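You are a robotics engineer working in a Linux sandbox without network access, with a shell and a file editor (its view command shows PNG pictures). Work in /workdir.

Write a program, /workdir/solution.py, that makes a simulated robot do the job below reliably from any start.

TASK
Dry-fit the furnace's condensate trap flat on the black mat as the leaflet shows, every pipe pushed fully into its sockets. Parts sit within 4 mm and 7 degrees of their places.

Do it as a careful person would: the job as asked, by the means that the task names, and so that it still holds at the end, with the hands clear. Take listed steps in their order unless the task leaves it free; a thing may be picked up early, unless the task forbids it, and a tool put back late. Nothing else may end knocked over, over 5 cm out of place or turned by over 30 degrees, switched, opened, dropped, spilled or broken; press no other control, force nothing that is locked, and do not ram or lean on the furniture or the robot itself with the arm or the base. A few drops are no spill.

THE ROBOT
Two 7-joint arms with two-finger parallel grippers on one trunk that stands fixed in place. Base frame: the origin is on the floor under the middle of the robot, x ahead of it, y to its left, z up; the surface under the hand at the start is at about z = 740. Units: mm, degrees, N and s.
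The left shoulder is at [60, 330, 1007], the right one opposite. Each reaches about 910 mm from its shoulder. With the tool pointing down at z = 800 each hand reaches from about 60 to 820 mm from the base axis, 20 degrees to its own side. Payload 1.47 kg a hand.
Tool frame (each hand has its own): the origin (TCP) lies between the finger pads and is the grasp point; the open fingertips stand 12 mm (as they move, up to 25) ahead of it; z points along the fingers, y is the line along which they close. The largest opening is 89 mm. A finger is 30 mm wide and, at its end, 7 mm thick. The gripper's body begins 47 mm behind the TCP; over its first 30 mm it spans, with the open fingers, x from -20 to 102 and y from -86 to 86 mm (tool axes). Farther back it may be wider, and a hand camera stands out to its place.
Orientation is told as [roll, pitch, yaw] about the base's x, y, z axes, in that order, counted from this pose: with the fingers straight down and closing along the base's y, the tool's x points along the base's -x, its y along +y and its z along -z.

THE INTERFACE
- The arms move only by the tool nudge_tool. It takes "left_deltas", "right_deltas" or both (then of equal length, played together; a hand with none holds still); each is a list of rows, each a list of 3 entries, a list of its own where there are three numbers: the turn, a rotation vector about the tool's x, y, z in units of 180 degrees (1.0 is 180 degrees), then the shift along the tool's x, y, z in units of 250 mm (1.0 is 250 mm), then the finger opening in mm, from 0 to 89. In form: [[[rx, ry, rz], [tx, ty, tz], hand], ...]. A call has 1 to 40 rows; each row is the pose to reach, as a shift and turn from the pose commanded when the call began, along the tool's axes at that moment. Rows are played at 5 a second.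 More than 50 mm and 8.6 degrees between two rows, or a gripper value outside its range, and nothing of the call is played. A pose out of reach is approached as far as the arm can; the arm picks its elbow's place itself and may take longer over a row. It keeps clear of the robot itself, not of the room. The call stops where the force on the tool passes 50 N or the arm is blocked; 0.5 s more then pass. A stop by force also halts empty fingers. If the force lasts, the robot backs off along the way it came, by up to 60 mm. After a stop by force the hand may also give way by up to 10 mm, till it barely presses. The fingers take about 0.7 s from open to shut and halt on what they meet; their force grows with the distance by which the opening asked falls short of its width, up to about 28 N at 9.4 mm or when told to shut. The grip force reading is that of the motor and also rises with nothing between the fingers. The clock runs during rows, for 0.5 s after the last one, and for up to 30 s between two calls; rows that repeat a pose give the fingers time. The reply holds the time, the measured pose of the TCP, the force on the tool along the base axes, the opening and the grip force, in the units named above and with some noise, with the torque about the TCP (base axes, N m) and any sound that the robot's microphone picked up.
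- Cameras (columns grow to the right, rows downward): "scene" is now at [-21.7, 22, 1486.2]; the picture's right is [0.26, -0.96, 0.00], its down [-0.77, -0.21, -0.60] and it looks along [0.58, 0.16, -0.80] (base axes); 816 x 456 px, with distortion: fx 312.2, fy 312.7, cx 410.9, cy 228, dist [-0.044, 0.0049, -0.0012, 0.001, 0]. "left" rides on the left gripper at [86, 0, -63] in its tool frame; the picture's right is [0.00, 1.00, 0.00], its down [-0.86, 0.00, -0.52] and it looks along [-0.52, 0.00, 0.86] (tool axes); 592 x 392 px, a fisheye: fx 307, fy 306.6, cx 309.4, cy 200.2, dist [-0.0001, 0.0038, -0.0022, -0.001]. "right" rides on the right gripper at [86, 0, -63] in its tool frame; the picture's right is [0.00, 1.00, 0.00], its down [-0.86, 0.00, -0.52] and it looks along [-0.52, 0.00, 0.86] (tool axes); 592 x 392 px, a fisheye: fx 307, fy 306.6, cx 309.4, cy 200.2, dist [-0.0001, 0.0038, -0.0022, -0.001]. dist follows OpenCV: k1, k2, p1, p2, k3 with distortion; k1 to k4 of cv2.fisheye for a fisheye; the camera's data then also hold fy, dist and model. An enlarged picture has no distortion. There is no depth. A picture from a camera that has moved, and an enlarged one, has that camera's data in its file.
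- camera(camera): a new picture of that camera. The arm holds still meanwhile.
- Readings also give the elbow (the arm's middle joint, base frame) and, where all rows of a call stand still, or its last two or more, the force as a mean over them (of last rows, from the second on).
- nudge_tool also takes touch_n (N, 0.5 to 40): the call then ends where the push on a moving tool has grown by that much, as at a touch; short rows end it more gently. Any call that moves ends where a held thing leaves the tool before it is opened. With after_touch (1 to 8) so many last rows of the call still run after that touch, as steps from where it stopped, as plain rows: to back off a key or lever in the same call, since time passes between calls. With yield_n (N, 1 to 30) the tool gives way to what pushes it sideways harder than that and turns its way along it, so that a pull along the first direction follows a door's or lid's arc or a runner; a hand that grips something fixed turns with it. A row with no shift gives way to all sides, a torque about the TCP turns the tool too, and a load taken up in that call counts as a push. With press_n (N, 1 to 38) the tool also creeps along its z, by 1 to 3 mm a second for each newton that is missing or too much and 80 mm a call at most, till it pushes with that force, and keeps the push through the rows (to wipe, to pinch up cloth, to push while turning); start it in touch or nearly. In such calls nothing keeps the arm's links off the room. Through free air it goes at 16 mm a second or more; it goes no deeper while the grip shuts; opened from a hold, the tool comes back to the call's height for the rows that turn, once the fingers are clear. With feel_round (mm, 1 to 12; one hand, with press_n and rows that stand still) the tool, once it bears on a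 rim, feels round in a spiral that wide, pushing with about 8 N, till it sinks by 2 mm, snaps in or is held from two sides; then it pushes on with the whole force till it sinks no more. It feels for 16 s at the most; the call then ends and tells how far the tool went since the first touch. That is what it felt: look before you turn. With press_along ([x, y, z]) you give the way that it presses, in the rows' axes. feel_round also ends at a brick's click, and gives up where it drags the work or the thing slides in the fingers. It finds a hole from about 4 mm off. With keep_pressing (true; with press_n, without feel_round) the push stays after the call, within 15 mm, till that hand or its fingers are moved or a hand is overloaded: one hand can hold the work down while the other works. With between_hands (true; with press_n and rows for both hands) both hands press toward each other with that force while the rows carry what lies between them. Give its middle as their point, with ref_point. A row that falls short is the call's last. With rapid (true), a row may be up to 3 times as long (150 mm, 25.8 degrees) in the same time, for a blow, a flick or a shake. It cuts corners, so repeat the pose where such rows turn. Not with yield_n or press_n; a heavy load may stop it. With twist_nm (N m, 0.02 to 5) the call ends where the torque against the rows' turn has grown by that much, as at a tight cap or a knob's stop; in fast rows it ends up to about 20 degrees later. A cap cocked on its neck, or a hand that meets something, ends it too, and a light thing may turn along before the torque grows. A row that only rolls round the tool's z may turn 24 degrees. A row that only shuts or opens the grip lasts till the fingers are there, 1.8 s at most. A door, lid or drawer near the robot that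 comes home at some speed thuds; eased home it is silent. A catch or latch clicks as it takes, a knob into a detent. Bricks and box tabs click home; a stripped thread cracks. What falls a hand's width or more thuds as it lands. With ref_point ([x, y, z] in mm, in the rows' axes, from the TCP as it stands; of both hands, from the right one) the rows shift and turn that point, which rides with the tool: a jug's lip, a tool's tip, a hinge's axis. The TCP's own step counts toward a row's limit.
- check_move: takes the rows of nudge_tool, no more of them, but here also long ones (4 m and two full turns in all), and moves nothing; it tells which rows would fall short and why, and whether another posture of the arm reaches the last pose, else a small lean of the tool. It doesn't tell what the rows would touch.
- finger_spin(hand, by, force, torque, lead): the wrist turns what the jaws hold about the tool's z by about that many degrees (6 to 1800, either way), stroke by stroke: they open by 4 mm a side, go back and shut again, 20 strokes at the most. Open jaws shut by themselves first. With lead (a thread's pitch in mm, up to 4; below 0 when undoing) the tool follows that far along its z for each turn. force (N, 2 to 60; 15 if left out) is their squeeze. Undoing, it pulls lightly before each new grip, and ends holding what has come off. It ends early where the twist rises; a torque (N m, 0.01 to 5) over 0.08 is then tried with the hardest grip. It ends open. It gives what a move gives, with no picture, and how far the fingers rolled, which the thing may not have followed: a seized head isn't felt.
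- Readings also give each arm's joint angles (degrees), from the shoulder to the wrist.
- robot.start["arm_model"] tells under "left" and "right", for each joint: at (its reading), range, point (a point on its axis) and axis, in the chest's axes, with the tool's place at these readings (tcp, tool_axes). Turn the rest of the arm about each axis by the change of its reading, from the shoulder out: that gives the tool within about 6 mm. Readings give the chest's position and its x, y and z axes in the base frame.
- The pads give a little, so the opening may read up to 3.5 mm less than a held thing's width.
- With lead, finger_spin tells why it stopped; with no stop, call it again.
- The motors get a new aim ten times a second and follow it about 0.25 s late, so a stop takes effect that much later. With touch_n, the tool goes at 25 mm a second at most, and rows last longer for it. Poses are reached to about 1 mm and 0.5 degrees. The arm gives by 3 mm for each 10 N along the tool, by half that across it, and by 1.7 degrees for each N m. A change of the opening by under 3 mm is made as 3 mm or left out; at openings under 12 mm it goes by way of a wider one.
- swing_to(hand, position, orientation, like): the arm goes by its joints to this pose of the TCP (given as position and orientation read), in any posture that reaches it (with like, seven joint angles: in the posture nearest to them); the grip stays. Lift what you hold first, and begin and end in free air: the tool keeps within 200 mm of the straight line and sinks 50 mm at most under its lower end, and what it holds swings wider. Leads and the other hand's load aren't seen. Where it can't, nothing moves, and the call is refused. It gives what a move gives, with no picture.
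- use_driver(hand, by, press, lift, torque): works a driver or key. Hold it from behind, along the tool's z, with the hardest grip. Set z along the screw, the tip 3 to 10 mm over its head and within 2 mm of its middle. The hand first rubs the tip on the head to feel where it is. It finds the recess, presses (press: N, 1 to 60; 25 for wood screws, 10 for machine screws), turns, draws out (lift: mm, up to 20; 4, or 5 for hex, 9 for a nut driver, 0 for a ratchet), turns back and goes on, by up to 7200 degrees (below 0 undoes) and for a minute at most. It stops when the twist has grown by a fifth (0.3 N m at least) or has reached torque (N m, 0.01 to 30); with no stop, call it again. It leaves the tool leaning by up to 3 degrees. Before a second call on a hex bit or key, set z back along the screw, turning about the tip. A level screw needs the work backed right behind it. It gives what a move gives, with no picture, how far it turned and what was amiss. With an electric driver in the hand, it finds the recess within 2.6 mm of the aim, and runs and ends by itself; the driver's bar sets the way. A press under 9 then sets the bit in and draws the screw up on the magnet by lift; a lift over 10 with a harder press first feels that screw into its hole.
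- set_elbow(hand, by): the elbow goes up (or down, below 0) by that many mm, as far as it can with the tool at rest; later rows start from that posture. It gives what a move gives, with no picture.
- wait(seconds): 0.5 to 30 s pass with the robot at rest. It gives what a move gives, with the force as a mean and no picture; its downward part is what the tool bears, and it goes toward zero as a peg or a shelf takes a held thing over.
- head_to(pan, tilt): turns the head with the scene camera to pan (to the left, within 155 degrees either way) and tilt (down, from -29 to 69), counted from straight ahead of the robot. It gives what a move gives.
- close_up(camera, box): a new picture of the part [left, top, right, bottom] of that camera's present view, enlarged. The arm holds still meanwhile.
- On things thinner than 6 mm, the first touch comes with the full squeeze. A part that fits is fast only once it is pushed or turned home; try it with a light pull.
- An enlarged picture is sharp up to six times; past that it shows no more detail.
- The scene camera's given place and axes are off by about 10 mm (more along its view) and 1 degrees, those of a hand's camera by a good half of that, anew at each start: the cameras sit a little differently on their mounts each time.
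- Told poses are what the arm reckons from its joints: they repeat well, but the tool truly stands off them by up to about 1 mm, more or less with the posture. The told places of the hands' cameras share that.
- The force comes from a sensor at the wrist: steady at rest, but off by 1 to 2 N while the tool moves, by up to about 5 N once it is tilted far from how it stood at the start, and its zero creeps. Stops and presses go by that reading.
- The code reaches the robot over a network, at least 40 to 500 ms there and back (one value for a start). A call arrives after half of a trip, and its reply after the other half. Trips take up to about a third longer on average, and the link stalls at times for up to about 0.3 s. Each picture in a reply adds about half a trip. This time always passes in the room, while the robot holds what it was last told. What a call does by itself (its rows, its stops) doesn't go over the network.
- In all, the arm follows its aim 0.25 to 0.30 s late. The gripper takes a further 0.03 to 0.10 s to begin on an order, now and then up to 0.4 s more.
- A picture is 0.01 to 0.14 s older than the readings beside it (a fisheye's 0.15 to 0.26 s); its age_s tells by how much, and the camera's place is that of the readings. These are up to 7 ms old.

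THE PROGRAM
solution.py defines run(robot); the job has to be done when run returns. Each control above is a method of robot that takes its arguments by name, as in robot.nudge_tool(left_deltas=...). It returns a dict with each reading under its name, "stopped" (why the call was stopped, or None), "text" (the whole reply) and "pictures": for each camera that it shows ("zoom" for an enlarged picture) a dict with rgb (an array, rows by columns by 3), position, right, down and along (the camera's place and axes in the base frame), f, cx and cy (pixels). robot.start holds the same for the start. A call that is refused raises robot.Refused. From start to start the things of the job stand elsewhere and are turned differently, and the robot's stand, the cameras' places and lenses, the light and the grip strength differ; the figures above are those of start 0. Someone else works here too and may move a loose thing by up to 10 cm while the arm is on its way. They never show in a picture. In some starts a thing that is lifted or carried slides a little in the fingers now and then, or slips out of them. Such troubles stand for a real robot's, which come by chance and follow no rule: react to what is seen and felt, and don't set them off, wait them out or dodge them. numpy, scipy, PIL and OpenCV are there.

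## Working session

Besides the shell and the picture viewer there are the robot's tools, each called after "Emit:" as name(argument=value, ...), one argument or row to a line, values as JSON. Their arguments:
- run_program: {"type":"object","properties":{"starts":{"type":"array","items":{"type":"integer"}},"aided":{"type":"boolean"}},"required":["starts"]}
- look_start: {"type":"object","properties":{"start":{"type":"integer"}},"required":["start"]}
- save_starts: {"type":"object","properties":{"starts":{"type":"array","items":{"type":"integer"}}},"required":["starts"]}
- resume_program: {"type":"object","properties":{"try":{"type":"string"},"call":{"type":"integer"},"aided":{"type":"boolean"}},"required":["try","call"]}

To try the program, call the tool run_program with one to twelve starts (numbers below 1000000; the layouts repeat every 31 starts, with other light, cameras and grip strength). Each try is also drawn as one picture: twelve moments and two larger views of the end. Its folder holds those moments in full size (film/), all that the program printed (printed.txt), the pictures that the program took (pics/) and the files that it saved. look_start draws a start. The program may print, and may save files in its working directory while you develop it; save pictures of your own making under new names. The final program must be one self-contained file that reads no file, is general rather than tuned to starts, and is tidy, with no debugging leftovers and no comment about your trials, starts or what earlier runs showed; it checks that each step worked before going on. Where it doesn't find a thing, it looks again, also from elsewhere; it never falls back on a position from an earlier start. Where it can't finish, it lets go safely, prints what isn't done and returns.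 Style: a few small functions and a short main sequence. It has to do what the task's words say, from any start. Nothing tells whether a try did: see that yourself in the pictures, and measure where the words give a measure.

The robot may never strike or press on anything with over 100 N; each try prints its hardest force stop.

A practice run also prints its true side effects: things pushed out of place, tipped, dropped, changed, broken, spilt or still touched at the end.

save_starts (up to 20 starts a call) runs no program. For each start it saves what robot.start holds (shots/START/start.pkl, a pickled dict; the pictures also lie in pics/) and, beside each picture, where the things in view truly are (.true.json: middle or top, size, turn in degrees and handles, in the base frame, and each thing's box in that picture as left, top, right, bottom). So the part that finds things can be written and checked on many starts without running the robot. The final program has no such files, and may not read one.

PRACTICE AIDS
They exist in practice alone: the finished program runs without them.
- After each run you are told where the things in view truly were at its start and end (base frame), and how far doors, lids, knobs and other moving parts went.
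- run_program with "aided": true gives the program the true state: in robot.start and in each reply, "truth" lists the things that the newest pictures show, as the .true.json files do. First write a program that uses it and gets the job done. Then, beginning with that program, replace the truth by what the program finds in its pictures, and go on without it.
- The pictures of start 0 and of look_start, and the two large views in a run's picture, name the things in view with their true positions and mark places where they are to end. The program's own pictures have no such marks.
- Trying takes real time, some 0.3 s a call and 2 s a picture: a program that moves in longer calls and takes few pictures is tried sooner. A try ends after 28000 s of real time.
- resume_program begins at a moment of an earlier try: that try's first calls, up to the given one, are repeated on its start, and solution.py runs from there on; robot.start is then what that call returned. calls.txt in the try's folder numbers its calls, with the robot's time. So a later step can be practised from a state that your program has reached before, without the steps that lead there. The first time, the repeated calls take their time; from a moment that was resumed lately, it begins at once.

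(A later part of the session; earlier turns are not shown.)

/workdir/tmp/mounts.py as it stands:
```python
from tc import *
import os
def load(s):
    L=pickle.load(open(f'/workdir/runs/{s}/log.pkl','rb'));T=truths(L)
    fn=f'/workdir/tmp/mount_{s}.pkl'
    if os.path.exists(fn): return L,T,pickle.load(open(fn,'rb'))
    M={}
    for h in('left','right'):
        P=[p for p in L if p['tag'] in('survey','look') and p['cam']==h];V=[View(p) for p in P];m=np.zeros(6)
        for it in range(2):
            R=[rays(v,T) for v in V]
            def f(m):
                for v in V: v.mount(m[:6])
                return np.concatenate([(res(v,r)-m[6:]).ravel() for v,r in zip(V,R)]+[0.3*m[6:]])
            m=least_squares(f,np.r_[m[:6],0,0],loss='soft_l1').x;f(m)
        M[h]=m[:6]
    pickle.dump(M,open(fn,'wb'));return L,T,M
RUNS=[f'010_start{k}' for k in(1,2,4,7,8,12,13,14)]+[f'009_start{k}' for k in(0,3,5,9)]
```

```bash
cd /workdir && cat p_vision.py
```

```text
# ---------------------------------------------------------------- seeing

class View:
    """A picture of a hand camera, with the camera's pose corrected by a mounting error."""

    def __init__(self, picture, mounting=np.zeros(6)):
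        self.picture = picture
        self.rgb = cv2.GaussianBlur(picture["rgb"].astype(np.float32), (0, 0), 0.6)
        self.light = 0.5 * (self.rgb.max(axis=2) + self.rgb.mean(axis=2))
        self.mount(mounting)

    def mount(self, error):
        told = np.column_stack([self.picture[key] for key in ("right", "down", "along")])
        self.eye = self.picture["position"] + told @ error[:3]
        self.axes = told @ Rotation.from_rotvec(error[3:], degrees=True).as_matrix()

    def pixels(self, xy, z):
        ray = (np.concatenate([xy, np.full_like(xy[..., :1], z)], -1) - self.eye) @ self.axes
        radial = np.hypot(ray[..., 0], ray[..., 1]) + 1e-9
        angle = np.arctan2(radial, ray[..., 2])
        scale = angle * np.polyval([*self.picture["dist"][3::-1], 1], angle ** 2) / radial
        return (self.picture["cx"] + self.picture["f"] * scale * ray[..., 0],
                self.picture["cy"] + self.picture["fy"] * scale * ray[..., 1])

    def sample(self, image, xy, z=AXIS_Z):
        col, row = self.pixels(xy, z)
        return cv2.remap(image, col.astype(np.float32), row.astype(np.float32), cv2.INTER_LINEAR)

    def shows(self, xy, z=AXIS_Z):
        """Whether points lie in the picture, clear of its dark corners and the open fingers."""
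        col, row = self.pixels(xy, z)
        rows, cols = self.light.shape
        aside, below = np.abs(col - self.picture["cx"]), row - self.picture["cy"]
        fingers = (below > 45) & (aside > 92) & (aside < 135 + below) | (below > 150)
        return ((col > 3) & (col < cols - 4) & (row > 3) & (row < rows - 4)
                & (np.hypot(aside, below) < 300) & ~fingers)

    def flatten(self, points, z=AXIS_Z):
        """Where the rays through the points meet the level z."""
        scale = (z - self.eye[2]) / (points[..., 2:] - self.eye[2])
        return self.eye[:2] + (points[..., :2] - self.eye[:2]) * scale

    def slant(self, xy):
        return np.degrees(np.arctan2(np.linalg.norm(xy - self.eye[:2], axis=-1), self.eye[2] - AXIS_Z))

    def holds(self, part, slant):
        """Whether the picture shows the whole part, from no more than this slant."""
        return self.slant(part.pose[:2]) < slant and self.shows(self.flatten(np.vstack(part.pieces()))).all()


def hull(view, piece):
    """The corners of a convex piece's outline, and the outward normal of each side."""
    flat = view.flatten(piece)
    order = cv2.convexHull(flat.astype(np.float32), returnPoints=False)[:, 0]
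    corners = flat[order]
    sides = np.roll(corners, -1, 0) - corners
    lengths = np.linalg.norm(sides, axis=1) + 1e-9
    return corners, sides[:, ::-1] * (1, -1) / lengths[:, None], lengths


def outline(view, parts, others=()):
    """Points, 2 mm apart, and normals of the parts' joint outline where it shows against the mat."""
    own = [hull(view, piece) for part in parts for piece in part.pieces()]
    hulls = own + [hull(view, piece) for part in others for piece in part.pieces()]
    points, normals, source = [], [], []
    for index, (corners, side_normals, lengths) in enumerate(own):
        ends = np.r_[0, np.cumsum(lengths)]
        along = np.arange(1, ends[-1], 2.0)
        closed = np.vstack([corners, corners[:1]])
        points.append(np.column_stack([np.interp(along, ends, axis) for axis in closed.T]))
        normals.append(side_normals[np.searchsorted(ends, along) - 1])
        source.append(np.full(len(along), index))
    points, normals, source = map(np.concatenate, (points, normals, source))
    probes = points + 1.5 * normals
    keep = view.shows(probes)
    for index, (corners, side_normals, _) in enumerate(hulls):
        outside = (probes @ side_normals.T - np.sum(corners * side_normals, 1)).max(axis=1) > 0
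        keep &= outside | (source == index)
    return points[keep], normals[keep]


def edges(view, points, normals, reach):
    """The offset along each normal to the nearest clear drop in brightness, and its contrast."""
    offsets = np.arange(-reach - 1, reach + 1.01, 0.25)
    profile = view.sample(view.light, points[:, None] + offsets[:, None] * normals[:, None])
    drop = -gaussian_filter1d(profile, 1.5, axis=1, order=1) * 4
    merit = np.sqrt(np.maximum(drop, 0)) * np.exp(-0.35 * (offsets / reach) ** 2)
    peaks = (drop[:, 1:-1] >= drop[:, :-2]) & (drop[:, 1:-1] > drop[:, 2:])
    best = 1 + np.argmax(merit[:, 1:-1] * peaks, axis=1)
    before, at, after = (drop[np.arange(len(best)), best + k] for k in (-1, 0, 1))
    shift = np.clip(0.5 * (before - after) / np.minimum(before - 2 * at + after, -1e-6), -0.5, 0.5)
    pixel = np.linalg.norm(np.r_[points.mean(0), AXIS_Z] - view.eye) / view.picture["f"]
    contrast = at * peaks.any(axis=1) * pixel / np.median(profile[:, -1] + 5)
    return offsets[best] + 0.25 * shift, contrast


Fit = namedtuple("Fit", "motion support length")


def fit(view, parts, others=(), reaches=(8, 5, 3, 2, 1.5)):
    """The motion on the mat that lays the parts' outline, as one body, on the picture's edges.

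    support is the share of the outline that then lies on an edge, length how much of it shows.
    """
    motion = np.zeros(3)
    for reach in reaches:
        points, normals = outline(view, [part.at(compose(motion, part.pose)) for part in parts], others)
        if len(points) < 20:
            return Fit(motion, 0.0, 0.0)
        offsets, contrast = edges(view, points, normals, reach)
        centre = points.mean(0)
        arm = points - centre
        design = np.c_[normals, (arm[:, 0] * normals[:, 1] - arm[:, 1] * normals[:, 0]) / 30, np.ones(len(arm))]
        step = np.zeros(4)
        for scale in (reach, reach / 2, reach / 4, reach / 4):
            weight = np.clip(contrast / 0.1, 0, 1) / (1 + ((offsets - design @ step) / scale) ** 2)
            step = np.linalg.solve(design.T * weight @ design + np.diag([0.2, 0.2, 0.2, 8]),
                                   design.T * weight @ offsets)
        about_centre = compose(np.r_[centre + step[:2], np.degrees(step[2] / 30)], np.r_[-centre, 0])
        motion = compose(about_centre, motion)
    on_edge = (np.abs(offsets - design @ step) < 1.0) & (contrast > 0.03)
    return Fit(motion, on_edge.mean(), 2.0 * len(points))


def colour_of(view, part):
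    """The colour of a part's top at its middle, where the pipes have their bands."""
    def top(x, y):
        spots = transform(part.pose, [(x + dx, y + dy, 0) for dx in (-2, 0, 2) for dy in (-3, 0, 3)])
        spots[:, 2] = part.height() + KINDS[part.kind].radius
        return np.median(view.sample(view.rgb, view.flatten(spots)[None])[0], axis=0)

    around = part.pose[:2] + np.array([r * unit(a) for r in (50, 65) for a in range(0, 360, 10)])
    mat = view.sample(view.rgb, around[None])[0][view.shows(around)]
    red, green, blue = top(*((4, 4) if part.kind == "elbow" else (0, 0))) / np.percentile(mat, 40, axis=0)
    if blue > 1.5 * red:
        return "blue"
    if red > 1.6 * blue:
        return "orange" if green > 1.3 * blue else "red"
    return "white" if green > 3.0 else "grey"


def footprint(pieces, origin, shape, cell):
    """The pieces seen from straight above, on a grid whose rows run along x."""
    image = np.zeros(shape, np.uint8)
    for piece in pieces:
        corners = np.round((piece[:, 1::-1] - origin[::-1]) / cell * 8).astype(np.int32)
        cv2.fillConvexPoly(image, cv2.convexHull(corners), 1, shift=3)
    return image


def grid(origin, shape, cell):
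    return origin + cell * np.stack(np.indices(shape), -1)


def top_view(view, cell=2.5):
    """A grid on the mat under the camera, and how clearly each cell is lighter than the mat."""
    half = int(1.1 * (view.eye[2] - AXIS_Z) / cell)
    xy = grid(view.eye[:2] - half * cell, (2 * half, 2 * half), cell)
    shown = view.shows(xy)
    light = view.sample(view.light, xy)
    level = np.percentile(light[shown], 30)
    mat = np.where(shown, np.minimum(light, 1.5 * level), level) * 100 / level
    mat = cv2.medianBlur(mat.astype(np.uint8), 45) * level / 100
    return xy, (np.clip((light / mat - 1.1) / 0.25, 0, 1) * shown).astype(np.float32)


def matches(top, pieces, yaws, cell=2.5):
    """Rough poses at which a shape lies on what is lighter than the mat."""
    xy, lighter = top
    half = int((np.linalg.norm(np.vstack(pieces)[:, :2], axis=1).max() + 12) / cell)
    scores = []
    for yaw in yaws:
        turned = [transform(np.array([0, 0, yaw]), piece) for piece in pieces]
        body = footprint(turned, np.full(2, -half * cell), (2 * half + 1,) * 2, cell)
        away = distance_transform_edt(1 - body) * cell
        border = (away > 2) & (away < 9)
        scores.append(cv2.filter2D(lighter, -1, body / body.sum() - border / border.sum()))
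    best, which = np.max(scores, axis=0), np.argmax(scores, axis=0)
    peaks = np.argwhere((best > 0.36) & (best == cv2.dilate(best, np.ones((11, 11)))))
    return [np.r_[xy[row, col], yaws[which[row, col]]] for row, col in peaks]


def overlap(first, second):
    if np.linalg.norm(first.pose[:2] - second.pose[:2]) > 130:
        return False
    origin = first.pose[:2] - 80
    one, other = (footprint(part.pieces(), origin, (80, 80), 2) for part in (first, second))
    return np.sum(one & other) * 4 > 160


def disjoint(parts, taken=()):
    """Those of the parts, best first, that lie neither on a better one nor on a taken one."""
    chosen = []
    for part in sorted(parts, key=lambda part: -part.merit):
        if not any(overlap(part, other) for other in [*taken, *chosen]):
            chosen.append(part)
    return chosen


def refine(view, part, others=()):
    """The part laid on the picture's edges; its merit is the outline on an edge less twice the rest."""
    result = fit(view, [part], others)
    placed = part.at(compose(result.motion, part.pose))
    placed.support, placed.merit = result.support, result.length * (3 * result.support - 2) + 30
    return placed


def detect(view, known=()):
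    """The loose parts that a picture shows whole."""
    top, found = top_view(view), []
    for name, kind in KINDS.items():
        for pose in matches(top, kind.pieces, np.arange(0, kind.twin, 15)):
            if not view.holds(Part(name, pose), 39) or not disjoint([Part(name, pose)], known):
                continue
            for flip in {"cap": (0, 45, 90, 135), "adapter": (0, 180)}.get(name, (0,)):
                part = refine(view, Part(name, pose + (0, 0, flip)), known)
                if part.support > 0.62 and view.holds(part, 37) and colour_of(view, part) == kind.colour:
                    found.append(part)
    return disjoint(found)


def faces_open_end(view, cap):
    """Whether the cap's end toward the camera is its mouth: a bore is lit below and dark above."""
    end = 12 * np.sign((view.eye[:2] - cap.pose[:2]) @ unit(cap.pose[2]))

    def brightness(heights):
        spots = transform(cap.pose, [(end, y, AXIS_Z + z) for y in (-4, 0, 4) for z in heights])
        return np.median(view.sample(view.light, view.flatten(spots)[None]))

    return brightness((-10, -8, -6)) > brightness((2, 4, 6))


def calibrate(views):
    """The camera's mounting error that makes the views agree on where the parts are."""
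    seen = [(view, part) for view in views for part in detect(view) if part.support > 0.85]
    rays = [(np.r_[part.pose[:2], part.height()] - view.eye) @ view.axes for view, part in seen]
    kinds = np.array([part.kind for _, part in seen])
    alike = np.triu(kinds[:, None] == kinds, 1)

    def offsets(error):
        for view in views:
            view.mount(error)
        spots = np.array([view.flatten(view.eye + view.axes @ ray, part.height())
                          for (view, part), ray in zip(seen, rays)]).reshape(-1, 2)
        return spots[:, None] - spots

    def misfit(error, pairs, scale):
        apart = offsets(error)[pairs].ravel()
        return np.r_[apart / (1 + (apart / scale) ** 2) ** 0.25, 0.6 * error / (5, 5, 8, 0.5, 0.5, 0.5)]

    error = np.zeros(6)
    for gate, scale in ((45, 3), (12, 1), (3, 0.7)):
        pairs = alike & (np.linalg.norm(offsets(error), axis=2) < gate)
        error = least_squares(misfit, error, args=(pairs, scale)).x
    offsets(error)
    return error
```

```bash
cd /workdir && cat p_dev.py tmp/mock.py
```

```text
# ================= development shim (not part of the final program)
import builtins, pickle, traceback, time as _time
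np.set_printoptions(precision=1,suppress=True,linewidth=200)
_log=open('log.txt','w');_calls=open('trace.txt','w');_S={'truth':{},'n':0,'t':0,'views':[],'last':None}
def log(*a): builtins.print(f"[{_S['n']} t{_S['t']:.0f}]",*a,file=_log);_log.flush()
def print(*a): log('PRINT',*a);builtins.print(*a)
def _tpart(t):
    n=t['name'];c=np.array(t['centre'][:2]);y=t['yaw']
    if 'tee' in n: p=Part(n.split()[0]+' tee',np.r_[c-9.7*unit(y),y])
    elif 'elbow' in n: p=Part('elbow',np.r_[c-9.7*(unit(y)+unit(y+90)),y])
    elif 'pipe' in n: p=Part(n.split()[0]+' pipe',np.r_[c,y+90])
    elif 'cap' in n: p=Part('cap',np.r_[c,y+90])
    elif 'adapter' in n: p=Part('adapter',np.r_[c+10.5*unit(y),y+180])
    elif 'barb' in n: p=Part('barb',np.r_[c-12*unit(y),y])
    else: return None
    p.raw=t;return p
def _true(part):
    T=[p for p in map(_tpart,_S['last'] or []) if p and p.kind==part.kind]
    if not T: return '(no truth)'
    t=min(T,key=lambda t:np.linalg.norm(t.pose[:2]-part.pose[:2]));e=part.pose-t.pose;tw=KINDS[part.kind].twin;e[2]=(e[2]+tw/2)%tw-tw/2
    return f"err{e} z{t.raw['centre'][2]} tilt{t.raw['tilt']}"
class _Spy:
    def __init__(s,r): s.r=r;s.start=r.start;s.Refused=r.Refused
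    def __getattr__(s,name):
        def call(**k):
            _S['n']+=1
            r=getattr(s.r,name)(**k)
            if 'time_s' in r: _S['t']=r['time_s']
            if r.get('truth') is not None and name in('camera','close_up'): _S['last']=r['truth']
            if name=='nudge_tool':
                h='left' if 'left_deltas' in k else 'right';o='right' if h=='left' else 'left'
                builtins.print(_S['n'],r['time_s'],h[0],len(k[h+'_deltas']),r[h+'_position'],r[h+'_orientation'],'F',r[h+'_wrist_force'],'M',r[h+'_moment'],'o',r[h+'_opening'],r[h+'_gripper_force'],'|',r[o+'_position'],r[o+'_orientation'],r[o+'_wrist_force'],'q',np.round(r[h+'_joint angles']).astype(int).tolist(),file=_calls)
                ex=[l for l in r['text'].split('\n') if l and 'joints allow' not in l and not l.startswith(('time_s','left_','right_','chest','head','truth'))]
                if ex: log('  reply:',' / '.join(ex)[:260])
            else: builtins.print(_S['n'],name,file=_calls)
            _calls.flush();return r
        return call
def _wrap(name,after=None,before=None):
    f=globals()[name]
    def g(*a,**k):
        if before: before(*a,**k)
        try: r=f(*a,**k)
        except Trouble as t:
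            if not getattr(t,'logged',0): log('TROUBLE in',name,t);t.logged=1
            raise
        if after: after(r,*a,**k)
        return r
    globals()[name]=g
def _seen(v,cell,*a,**k):
    _S['views'].append(dict(n=_S['n'],picture=v.picture,mounting=a[0].mounting,truth=_S['last'],trap=cell.trap,done=cell.done,loose=[(p.kind,p.pose) for p in cell.loose]))
_wrap('look',_seen)
_wrap('survey',lambda r,c:log('survey edge',c.table.near_edge,len(c.loose),'parts',[h.mounting for h in c.hands]))
_wrap('examine',lambda p,c,h,*a:log(' examine',h.name[0],p.kind,p.pose,'s%.2f'%p.support,_true(p)))
_wrap('carry',None,lambda c,p,g,w:log(' carry',w.hand.name[0],p.kind,'w',w.width,w.pick,'->',w.place))
_wrap('stage',None,lambda c,s:log('STEP',c.done,s.kind))
_wrap('search',None,lambda c,*a:log('SEARCH',a))
_wrap('plan_joint',lambda j,*a:log(' joint',j.pusher.name[0],j[3:]))
_wrap('measure',lambda r,c,j:log(' measure trap',c.trap,'offset',r[1],r[0] and 's%.2f '%r[0].support+_true(r[0]),'host',_true(c.fitted()[-1])))
for _n in('slide_in','press_home','tug'): _wrap(_n,(lambda n:lambda r,c,j,*a:log(' ',n,'ok'))(_n))
_run=run
def run(robot):
    try: _run(_Spy(robot))
    except Exception: log(traceback.format_exc());raise
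    finally: pickle.dump(_S['views'],open('views.pkl','wb'));log('END')
"""offline mock: python3 mock.py SEED [trouble probability]; logs in tmp/mock/SEED"""
import sys,os,pickle,numpy as np,cv2
seed=int(sys.argv[1]);PT=float(sys.argv[2]) if len(sys.argv)>2 else 0
os.makedirs(f'/workdir/tmp/mock/{seed}',exist_ok=True);os.chdir(f'/workdir/tmp/mock/{seed}')
exec(compile(open('/workdir/solution.py').read(),'/workdir/solution.py','exec'))
rng=np.random.default_rng(seed)
COL={'white':(225,225,220),'grey':(130,130,130),'orange':(220,120,60),'red':(225,225,220),'blue':(225,225,220)}
class Mock:
    class Refused(Exception): pass
    def __init__(s):
        s.edge=rng.uniform(280,430);s.foot=np.array([s.edge+rng.uniform(345,480),rng.uniform(-100,260),rng.uniform(-20,20)])
        s.parts=[];s.t=0
        for st in STEPS:
            for _ in range(9999):
                y=rng.uniform(130,560) if 'pipe' in st.kind else rng.uniform(-475,250)
                far=230 if st.kind in('long pipe','medium pipe') else 420
                p=Part(st.kind,np.array([s.edge+rng.uniform(55,far),y,rng.uniform(-180,180)]));P=np.vstack(p.pieces())
                if P[:,0].min()>s.edge+12 and s.leaf(P).min()>25 and min(np.hypot(p.pose[0]-60,p.pose[1]-330*k) for k in(1,-1))<805 and all(s.dist(p,o)>22 for o in s.parts): break
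            s.parts.append(p);p.group=[p]
        s.H={h:dict(p=np.array([400.,300*k,1000]),R=tool_axes([0,0,0,0,0]),o=89.,held=None,F=np.zeros(3),m=np.r_[rng.normal(0,4,2),rng.normal(0,6),rng.normal(0,.4,3)]) for h,k in(('left',1),('right',-1))}
        s.start=s.reply()
    def dense(s,p):
        out=[]
        for q in p.pieces():
            c=cv2.convexHull(q[:,:2].astype(np.float32))[:,0];c=np.vstack([c,c[:1]]);e=np.r_[0,np.cumsum(np.linalg.norm(np.diff(c,axis=0),axis=1))];a=np.arange(0,e[-1],1.)
            out.append(np.c_[np.interp(a,e,c[:,0]),np.interp(a,e,c[:,1])])
        return np.vstack(out)
    def dist(s,a,b):
        if np.linalg.norm(a.pose[:2]-b.pose[:2])>200: return 99
        return np.linalg.norm(s.dense(a)[::3,None]-s.dense(b)[::3],axis=2).min() if not overlap(a,b) else 0
    def leaf(s,P):
        q=transform(invert(s.foot),P);d=-q[:,0]+0.5*(P[:,2]-740);return np.where(P[:,2]>1010,99,np.maximum(d,np.abs(q[:,1])-210))
    def reply(s,stopped=None):
        r={'time_s':round(s.t,1),'stopped':stopped,'text':stopped or ''}
        for h,H in s.H.items():
            r.update({h+'_position':H['p'].round(1).tolist(),h+'_orientation':Rotation.from_matrix(H['R']@DOWN).as_euler('xyz',degrees=True).round(1).tolist(),h+'_wrist_force':H['F'].round(1).tolist(),h+'_moment':[0,0,0],h+'_opening':round(H['o'],1),h+'_gripper_force':28 if H['held'] else 0,h+'_joint angles':[0]})
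        return r
    def swing_to(s,hand,position,orientation,like=None):
        s.H[hand].update(p=np.array(position,float),R=turn('xyz',orientation)@DOWN);s.t+=3;return s.reply()
    def wait(s,seconds): s.t+=seconds;return s.reply()
    def flat(s,H): return np.r_[H['p'][:2],bearing(H['R'][:,1])+90]
    def shove(s,p,D):
        for q in p.group: q.pose=compose(D,q.pose)
    def nudge_tool(s,touch_n=None,**k):
        h=list(k)[0].split('_')[0];rows=k[h+'_deltas'];H=s.H[h];O=s.H['left' if h=='right' else 'right'];p0,R0=H['p'].copy(),H['R'].copy();assert 1<=len(rows)<=40;s.t+=0.7
        for r,t,o in rows:
            assert 0<=o<=89;R=R0@Rotation.from_rotvec(np.array(r)*np.pi).as_matrix();p=p0+R0@np.array(t)*250
            assert np.linalg.norm(p-H['p'])<50.5 and Rotation.from_matrix(H['R'].T@R).magnitude()<np.radians(8.7),'row too long'
            a=s.flat(H);s.t+=0.2 if not touch_n else max(.2,np.linalg.norm(p-H['p'])/25);z0=H['p'][2];H['p'],H['R']=p,R;b=s.flat(H)
            B=p+BODY@R.T;hand=Hand(None,s.reply(),h);ps=hand.pose()
            if s.leaf(B).min()<0: log('MOCK leaflet hit',h,ps)
            if hand.slack(ps)<0 or abs(hand.twist(ps))>165: log('MOCK out of reach',h,ps)
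            if np.linalg.norm(B[:,None]-(O['p']+BODY@O['R'].T),axis=2).min()<6 or np.linalg.norm(p-O['p'])<75: log('MOCK hands close',h,ps)
            if H['held'] and o<H['o']:
                s.shove(H['held'],compose(b,invert(a)))
                if p[2]>800 and rng.random()<PT/25:
                    q=H['held'];q.pose=q.pose+np.r_[rng.normal(0,15,2),rng.normal(0,20)];H['held']=None;H['o']=o;s.free(q);log('MOCK slip out',q.kind);return s.reply('the held thing left the tool')
                continue
            if H['held']: s.free(H['held'],False)
            H['held']=None;low=p[2]<790
            if z0>850>=p[2] and rng.random()<PT/2:
                q=min(s.parts,key=lambda q:np.linalg.norm(q.pose[:2]-p[:2]))
                if len(q.group)==1 and all(s.dist(q,u)>1 for u in s.parts if u is not q): q.pose=q.pose+np.r_[rng.uniform(30,100)*unit(rng.uniform(0,360)),rng.normal(0,20)];s.free(q);log('MOCK moved',q.kind)
            spot=p[:2]-R[:2,2]*(p[2]-755)/R[2,2];loc=invert(np.r_[spot,b[2]])
            for q in sorted(s.parts,key=lambda q:np.linalg.norm(q.pose[:2]-spot)) if low else ():
                P=transform(loc,s.dense(q));P=P[np.abs(P[:,0])<14]
                if not len(P): continue
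                lo,hi=P[:,1].min(),P[:,1].max()
                if touch_n and z0>=790 and ((np.abs(P[:,1])>H['o']/2)&(np.abs(P[:,1])<H['o']/2+7)).any():
                    H['p'][2]=797;log('MOCK landed on',q.kind);return s.reply('touch')
                if o<hi-lo and -H['o']/2-1<lo and hi<H['o']/2+1 and hi-lo>15 and o<H['o']:
                    H['held']=q;H['o']=hi-lo-1;s.shove(q,np.r_[-(lo+hi)/2*unit(b[2]+90),0]);break
            if not H['held']: H['o']=o
            H['F']=np.zeros(3)
            if low and O['p'][2]<790 and H['o']<21 and O['o']<21:
                w=(O['p']-p)[:2];w=unit(round(bearing(w)/90)*90)
                line=[q for q in s.parts if abs((q.pose[:2]-p[:2])@[-w[1],w[0]])<12 and 0<(q.pose[:2]-p[:2])@w<(O['p']-p)[:2]@w]
                if len(line)>1:
                    d=np.vstack([s.dense(q) for q in line])@w;pen=d.max()-d.min()+30-(O['p']-p)[:2]@w
                    H['F']=-np.r_[w,0]*max(pen,0)*2
                    if pen*2>34 and rng.random()>PT:
                        G=list({id(u):u for q in line for u in q.group}.values())
                        new=[u for u in G if u not in s.parts[0].group];st=STEPS[len(G)-1]
                        if new:
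                            want=seated(compose(s.parts[0].pose,invert(np.array(STEPS[0].place,float))),st);tw=KINDS[st.kind].twin
                            if len(new)>1 or new[0].kind!=st.kind or np.linalg.norm(new[0].pose[:2]-want.pose[:2])>9 or abs((new[0].pose[2]-want.pose[2]+tw/2)%tw-tw/2)>8: log('MOCK bad latch',new[0].pose,want.pose);continue
                            new[0].pose=want.pose
                        for u in G: u.group=G
                    push=p[:2]@w+15-d.min();s.lim=max(pen,0)
                    if push>0 and pen<=0:
                        for u in {id(u):u for q in line for u in q.group}.values(): u.pose=u.pose+np.r_[push*w,0]
        return s.reply()
    def free(s,q,fix=True):
        for _ in range(200 if fix else 0):
            P=np.vstack(q.pieces())
            if P[:,0].min()>s.edge+8 and s.leaf(P).min()>15 and all(s.dist(q,u)>1 for u in s.parts if u is not q): return
            q.pose=q.pose+np.r_[rng.normal(0,8,2)+0.03*(np.array([s.edge+200,0])-q.pose[:2]),0]
    def camera(s,camera):
        H=s.H[camera];R=H['R'];s.t+=.4
        pic=dict(position=H['p']+R@CAMERA,right=R@[0,1,0],down=R@[-.857,0,-.515],along=R@[-.515,0,.857],f=307,fy=306.6,cx=309.4,cy=200.2,dist=[0,0,0,0],rgb=np.zeros((392,592,3),np.uint8))
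        v=View(pic,H['m']);im=np.full((392*2,592*2,3),(150,130,100),np.uint8)
        def poly(P,col):
            c,r=v.pixels(v.flatten(P,740),740);cv2.fillPoly(im,[np.round((np.c_[c,r]*2+.5)*16).astype(np.int32)],col,cv2.LINE_AA,4)
        def loop(C): return np.vstack([np.linspace(a,b,60) for a,b in zip(C,np.roll(C,-1,0))])
        poly(loop(np.array([(s.edge,-600,740),(1100,-600,740),(1100,720,740),(s.edge,720,740)],float)),(55,55,56))
        top=min(265,v.eye[2]-740-30);poly(loop(transform(s.foot,[(0,-210,740),(0,210,740),(top/2,210,740+top),(top/2,-210,740+top)])),(200,200,200))
        T=[]
        for q in sorted(s.parts,key=lambda q:-v.slant(q.pose[:2])):
            k=KINDS[q.kind];q.fitted=len(q.group)>1
            if v.slant(q.pose[:2])>65: continue
            for P,col in [(P,COL[k.colour]) for P in q.pieces()]+([(transform(q.pose,barrel(0,-7,7,13))+(0,0,q.height()),{'red':(200,85,78),'blue':(80,110,190)}[k.colour])] if k.colour in('red','blue') else []):
                c=hull(v,P)[0];c=loop(c)[::12];poly(np.c_[c,np.full(len(c),AXIS_Z)],col)
            T.append(q)
        pic['rgb']=np.clip(cv2.resize(im,(592,392),interpolation=cv2.INTER_AREA)+rng.normal(0,2,(392,592,3)),0,255).astype(np.uint8);s.view=v
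        return {'pictures':{camera:pic},'truth':T,'text':''}
robot=Mock()
def _tpart(q): p=q.at(q.pose);p.raw={'centre':[0,0,0],'tilt':0};return p
def faces_open_end(view,cap):
    t=[q for q in robot.parts if q.kind=='cap'][0];return (view.eye[:2]-t.pose[:2])@unit(t.pose[2])<0
run(robot)
G=robot.parts[0];trap=compose(G.pose,invert(np.array(STEPS[0].place,float)));E=[]
for st in STEPS:
    w=seated(trap,st);q=min((q for q in robot.parts if q.kind==st.kind),key=lambda q:np.linalg.norm(q.pose[:2]-w.pose[:2]));tw=KINDS[q.kind].twin
    E.append(np.linalg.norm(q.pose[:2]-w.pose[:2])<12 and abs((q.pose[2]-w.pose[2]+tw/2)%tw-tw/2)<7)
L=open('log.txt').read()
builtins.print('MOCK',seed,'OK' if all(E) and len(G.group)==14 else 'FAIL',len(G.group),'t%.0f'%robot.t,'edge %.0f'%robot.edge,robot.foot,{k:L.count(k) for k in('leaflet hit','out of reach','hands close','landed','slip out','moved','TROUBLE','SEARCH',' carry') if k in L})
```

```bash
cd /workdir && ls start0/pics runs | head -60; ls tmp | head -80; cat tmp/xlib.py
```

```text
runs:
002_start1
003_start0
004_start2
005_start2
006_start2
007_start2
008_start2
009_start0
009_start1
009_start12
009_start3
009_start5
009_start9
010_start1
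010_start12
010_start13
010_start14
010_start2
010_start4
010_start7
010_start8
011_start14
011_start4
012_start14
012_start4
013_start4
014_start4
015_start4
016_start2
017_start2
018_start2
019_start2

start0/pics:
000_left.json
000_left.png
000_right.json
000_right.png
000_scene.json
000_scene.png
capv.py
e1.py
lay.py
leaf.png
m.png
m1.py
m2.png
mock
mock.py
mont.py
mos.py
mount_009_start0.pkl
mount_009_start3.pkl
mount_009_start5.pkl
mount_009_start9.pkl
mount_010_start1.pkl
mount_010_start12.pkl
mount_010_start13.pkl
mount_010_start14.pkl
mount_010_start2.pkl
mount_010_start4.pkl
mount_010_start7.pkl
mount_010_start8.pkl
mounts.py
scenes0.png
scenes1.png
tc.py
tcol.py
td.py
tp.py
tv.py
xlib.py

# ---- experiment helpers
def tr(robot,tag,names=('grey','long'),cam='scene'):
    r=robot.camera(camera=cam)
    out=[]
    for t in r.get('truth') or []:
        if any(n in t['name'] for n in names):
            p=_tpart(t); out.append(f"{p.kind} {p.pose} z{t['centre'][2]} t{t['tilt']}")
    log(tag,' ; '.join(out))
def both(robot,hands,goals_delta,rows=3,**k):
    """goals_delta: per hand (shift in base, rotvec in base deg) from the commanded pose"""
    a={}
    for h,(sh,rv) in zip(hands,goals_delta):
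        ax=h.axes()
        a[h.name+'_deltas']=[[list(map(float,min((i+1)/max(rows-2,1),1)*np.array(rv)@ax/180)),list(map(float,min((i+1)/max(rows-2,1),1)*np.array(sh)@ax/250)),float(h.opening)] for i in range(rows)]
    hands[0].readings.update(robot.nudge_tool(**a,**k))
def st(hands,tag):
    log(tag,' | '.join(f"{h.name[0]} {h.read('position')} {h.read('orientation')} F{h.read('wrist_force')} o{h.read('opening')}" for h in hands))
def press2(robot,pusher,holder,way,target,verbose=True):
    hands=[pusher,holder];way=np.r_[way,0]
    p0=[h.read('position') for h in hands];a0=[h.axes() for h in hands];f0=[h.read('wrist_force') for h in hands]
    tot=[np.zeros(6),np.zeros(6)];force=0
    for it in range(16):
        d=[]
        gap=np.clip((target+1-force)/1.8,0.3,7)
        mid=np.mean([(h.read('position')-p)@way for h,p in zip(hands,p0)])
        for i,(h,sg) in enumerate(zip(hands,(1,-1))):
            e=p0[i]-h.read('position');e-=(e@way)*way
            rv=Rotation.from_matrix(a0[i]@h.axes().T).as_rotvec(degrees=True)
            sh=0.9*e+way*(sg*gap-0.5*(holder.read('position')-p0[1])@way)
            d.append((sh,0.8*rv));tot[i]+=np.r_[sh,0.8*rv]
        both(robot,hands,d,rows=4)
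        F=[h.read('wrist_force')-f for h,f in zip(hands,f0)]
        force=min(-F[0]@way,F[1]@way)
        if verbose: st(hands,f'  p{it} {force:.1f}')
        if force>=target: break
    st(hands,f' top {force:.1f}')
    both(robot,hands,[(-t[:3],-t[3:]) for t in tot],rows=8)
    st(hands,' off')
def pulltest(robot,P,H,way,gp,gh,wp=26,wh=33,limit=4):
    """both hands grip (poses gp, gh), pull until 4 N or 8 mm, then go back"""
    p0,h0=P.pose(),H.pose()
    P.set_opening(wp+14);H.set_opening(wh+14)
    P.move(gp,step=20,settle=1);H.move(gh,step=20,settle=1)
    P.set_opening(wp-12);H.set_opening(wh-12)
    d=lambda:(H.read('position')-P.read('position'))[:2]@way
    d0=d();f0=P.read('wrist_force');n=0;mx=0
    while d()-d0<5 and mx<limit and n<12:
        P.shift(-2.5*np.r_[way,0]);n+=1;mx=max(mx,(P.read('wrist_force')-f0)[:2]@way)
    log('   PULL force %.1f opened %.1f'%(mx,d()-d0))
    P.shift(2.5*n*np.r_[way,0])
    P.set_opening(wp+14);H.set_opening(wh+14)
    P.move(p0,step=20,settle=1);H.move(h0,step=20,settle=1)
    P.set_opening(14);H.set_opening(14);P.trim(p0);H.trim(h0)
    return mx>=limit
def press3(robot,pusher,holder,way,target,goals,lift=(3.6,0.3),verbose=True,hold=0):
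    """goals: poses of pusher and holder at first touch"""
    hands=[pusher,holder];way=np.r_[way,0]
    for h,g in zip(hands,goals): h.trim(g)
    f0=[h.read('wrist_force') for h in hands]
    tot=[np.zeros(6),np.zeros(6)];force=0;n=0
    for it in range(20):
        d=[]
        gap=np.clip((target+0.5-force)/2.2,0,4)
        for i,(h,sg) in enumerate(zip(hands,(1,-1))):
            e=goals[i][:3]+(0,0,lift[i]*(force>4))-h.read('position');e-=(e@way)*way
            rv=Rotation.from_matrix(tool_axes(goals[i])@h.axes().T).as_rotvec(degrees=True)
            sh=0.9*e+way*(sg*gap-0.5*(holder.read('position')-goals[1][:3])@way)
            sh[2]+=0.35*max(h.read('wrist_force')[2]-f0[i][2]-1,0)
            d.append((sh,0.8*rv));tot[i]+=np.r_[sh,0.8*rv]
        both(robot,hands,d,rows=4)
        if pusher.readings['stopped']: tot=[np.zeros(6),np.zeros(6)]
        F=[h.read('wrist_force')-f for h,f in zip(hands,f0)]
        force=min(-F[0]@way,F[1]@way)
        if verbose: st(hands,f'  p{it} {force:.1f}')
        if force>=target-0.7: n+=1
        if n>hold: break
    st(hands,f' top {force:.1f}');tr(robot,'   at top')
    both(robot,hands,[(-t[:3],-t[3:]) for t in tot],rows=8)
```

View /workdir/start0/pics/000_scene.png

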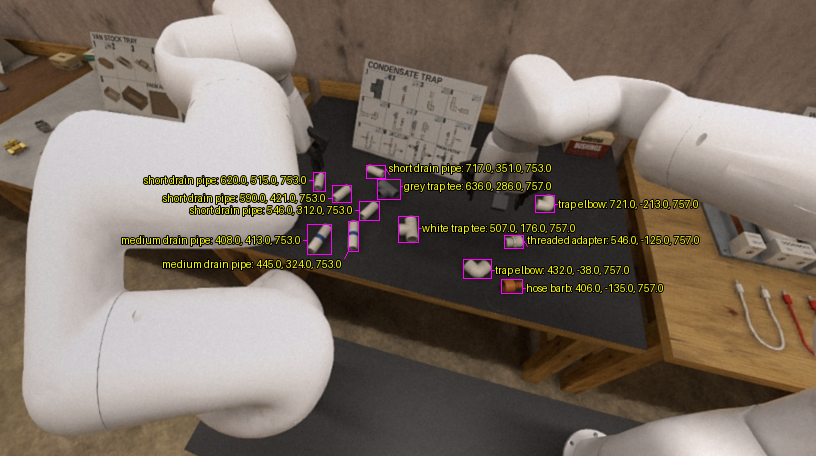

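View /workdir/tmp/leaf.png

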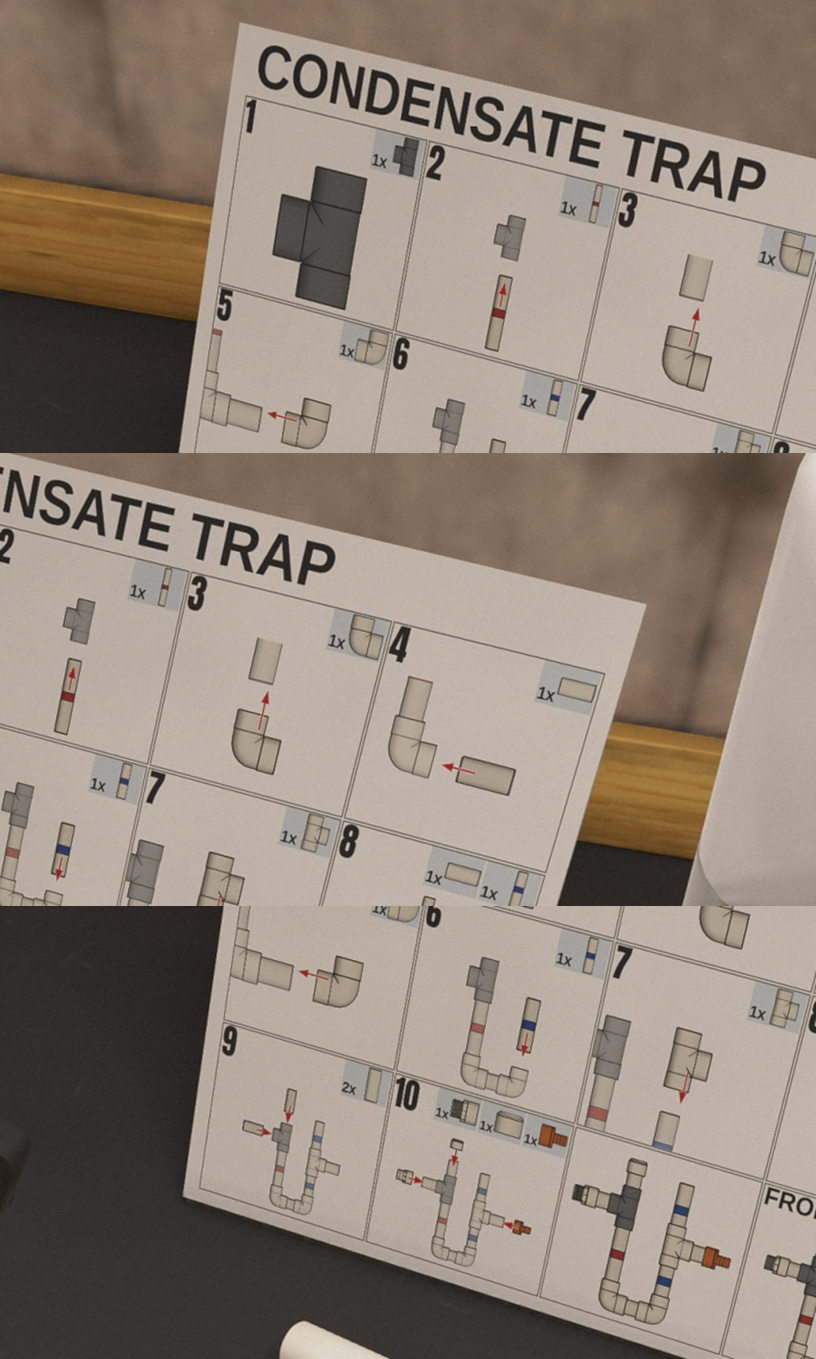

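```bash
cd /workdir && cat runs/019_start2/log.txt | cut -c1-260 | tail -50; cat tmp/tp.py
```

```text
[0 t0] s l [379.8  33.4 772.8] [ -0.1 -14.7 -89.9] F[-1.6  2.  -3.2] o26.0 | r [380.  -78.8 770.7] [ -0.1 -14.7  89.8] F[ 1.5 -1.5  2. ] o32.8
[1 t0] start grey tee [380.3 -41.    0. ] z759.0 t1 ; long pipe [380.  41.  90.] z758.0 t91
[4 t121] released grey tee [379.3 -41.    0. ] z757.0 t0 ; long pipe [379.  41.  91.] z755.0 t92
[7 t125] ready grey tee [379.3 -41.    0. ] z757.0 t0 ; long pipe [379.  41.  91.] z755.0 t92
[16 t138]    PULL force 1.0 opened 7.4
[28 t155] end grey tee [379.3 -41.2   1. ] z757.0 t0 ; long pipe [379.  42.  90.] z755.0 t92
[28 t155] END
from mounts import *
exec(open('/workdir/p_arm.py').read()+open('/workdir/p_plan.py').read())
H=[Hand(None,{},n) for n in('left','right')]
for s in sys.argv[1:]:
    L,T,M=load(s);V=[View(p,M[p['cam']]) for p in L if p['tag']=='survey'];tb=Table(V)
    trap=np.array([max(tb.near_edge+220,520),45,0]);out=[];t0=time.time()
    for i,st in enumerate(STEPS):
        if i==0: continue
        try: j=plan_joint(tb,H,trap,st);o=f'{j.pusher.name[0]}{j.flip}/{j.lean} h{j.hold_flip}/{j.hold_lean}/{j.lift_lean}'
        except Trouble: o='NONE'
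        p=seated(trap,st,STAGING_GAP)
        out.append(o+('' if carries(tb,H,p,p.pose,tb.room([seated(trap,q) for q in STEPS[:i]])) else ' NOCARRY'))
    print(s,tb.near_edge,'%.0fs'%(time.time()-t0),' | '.join(out))
```

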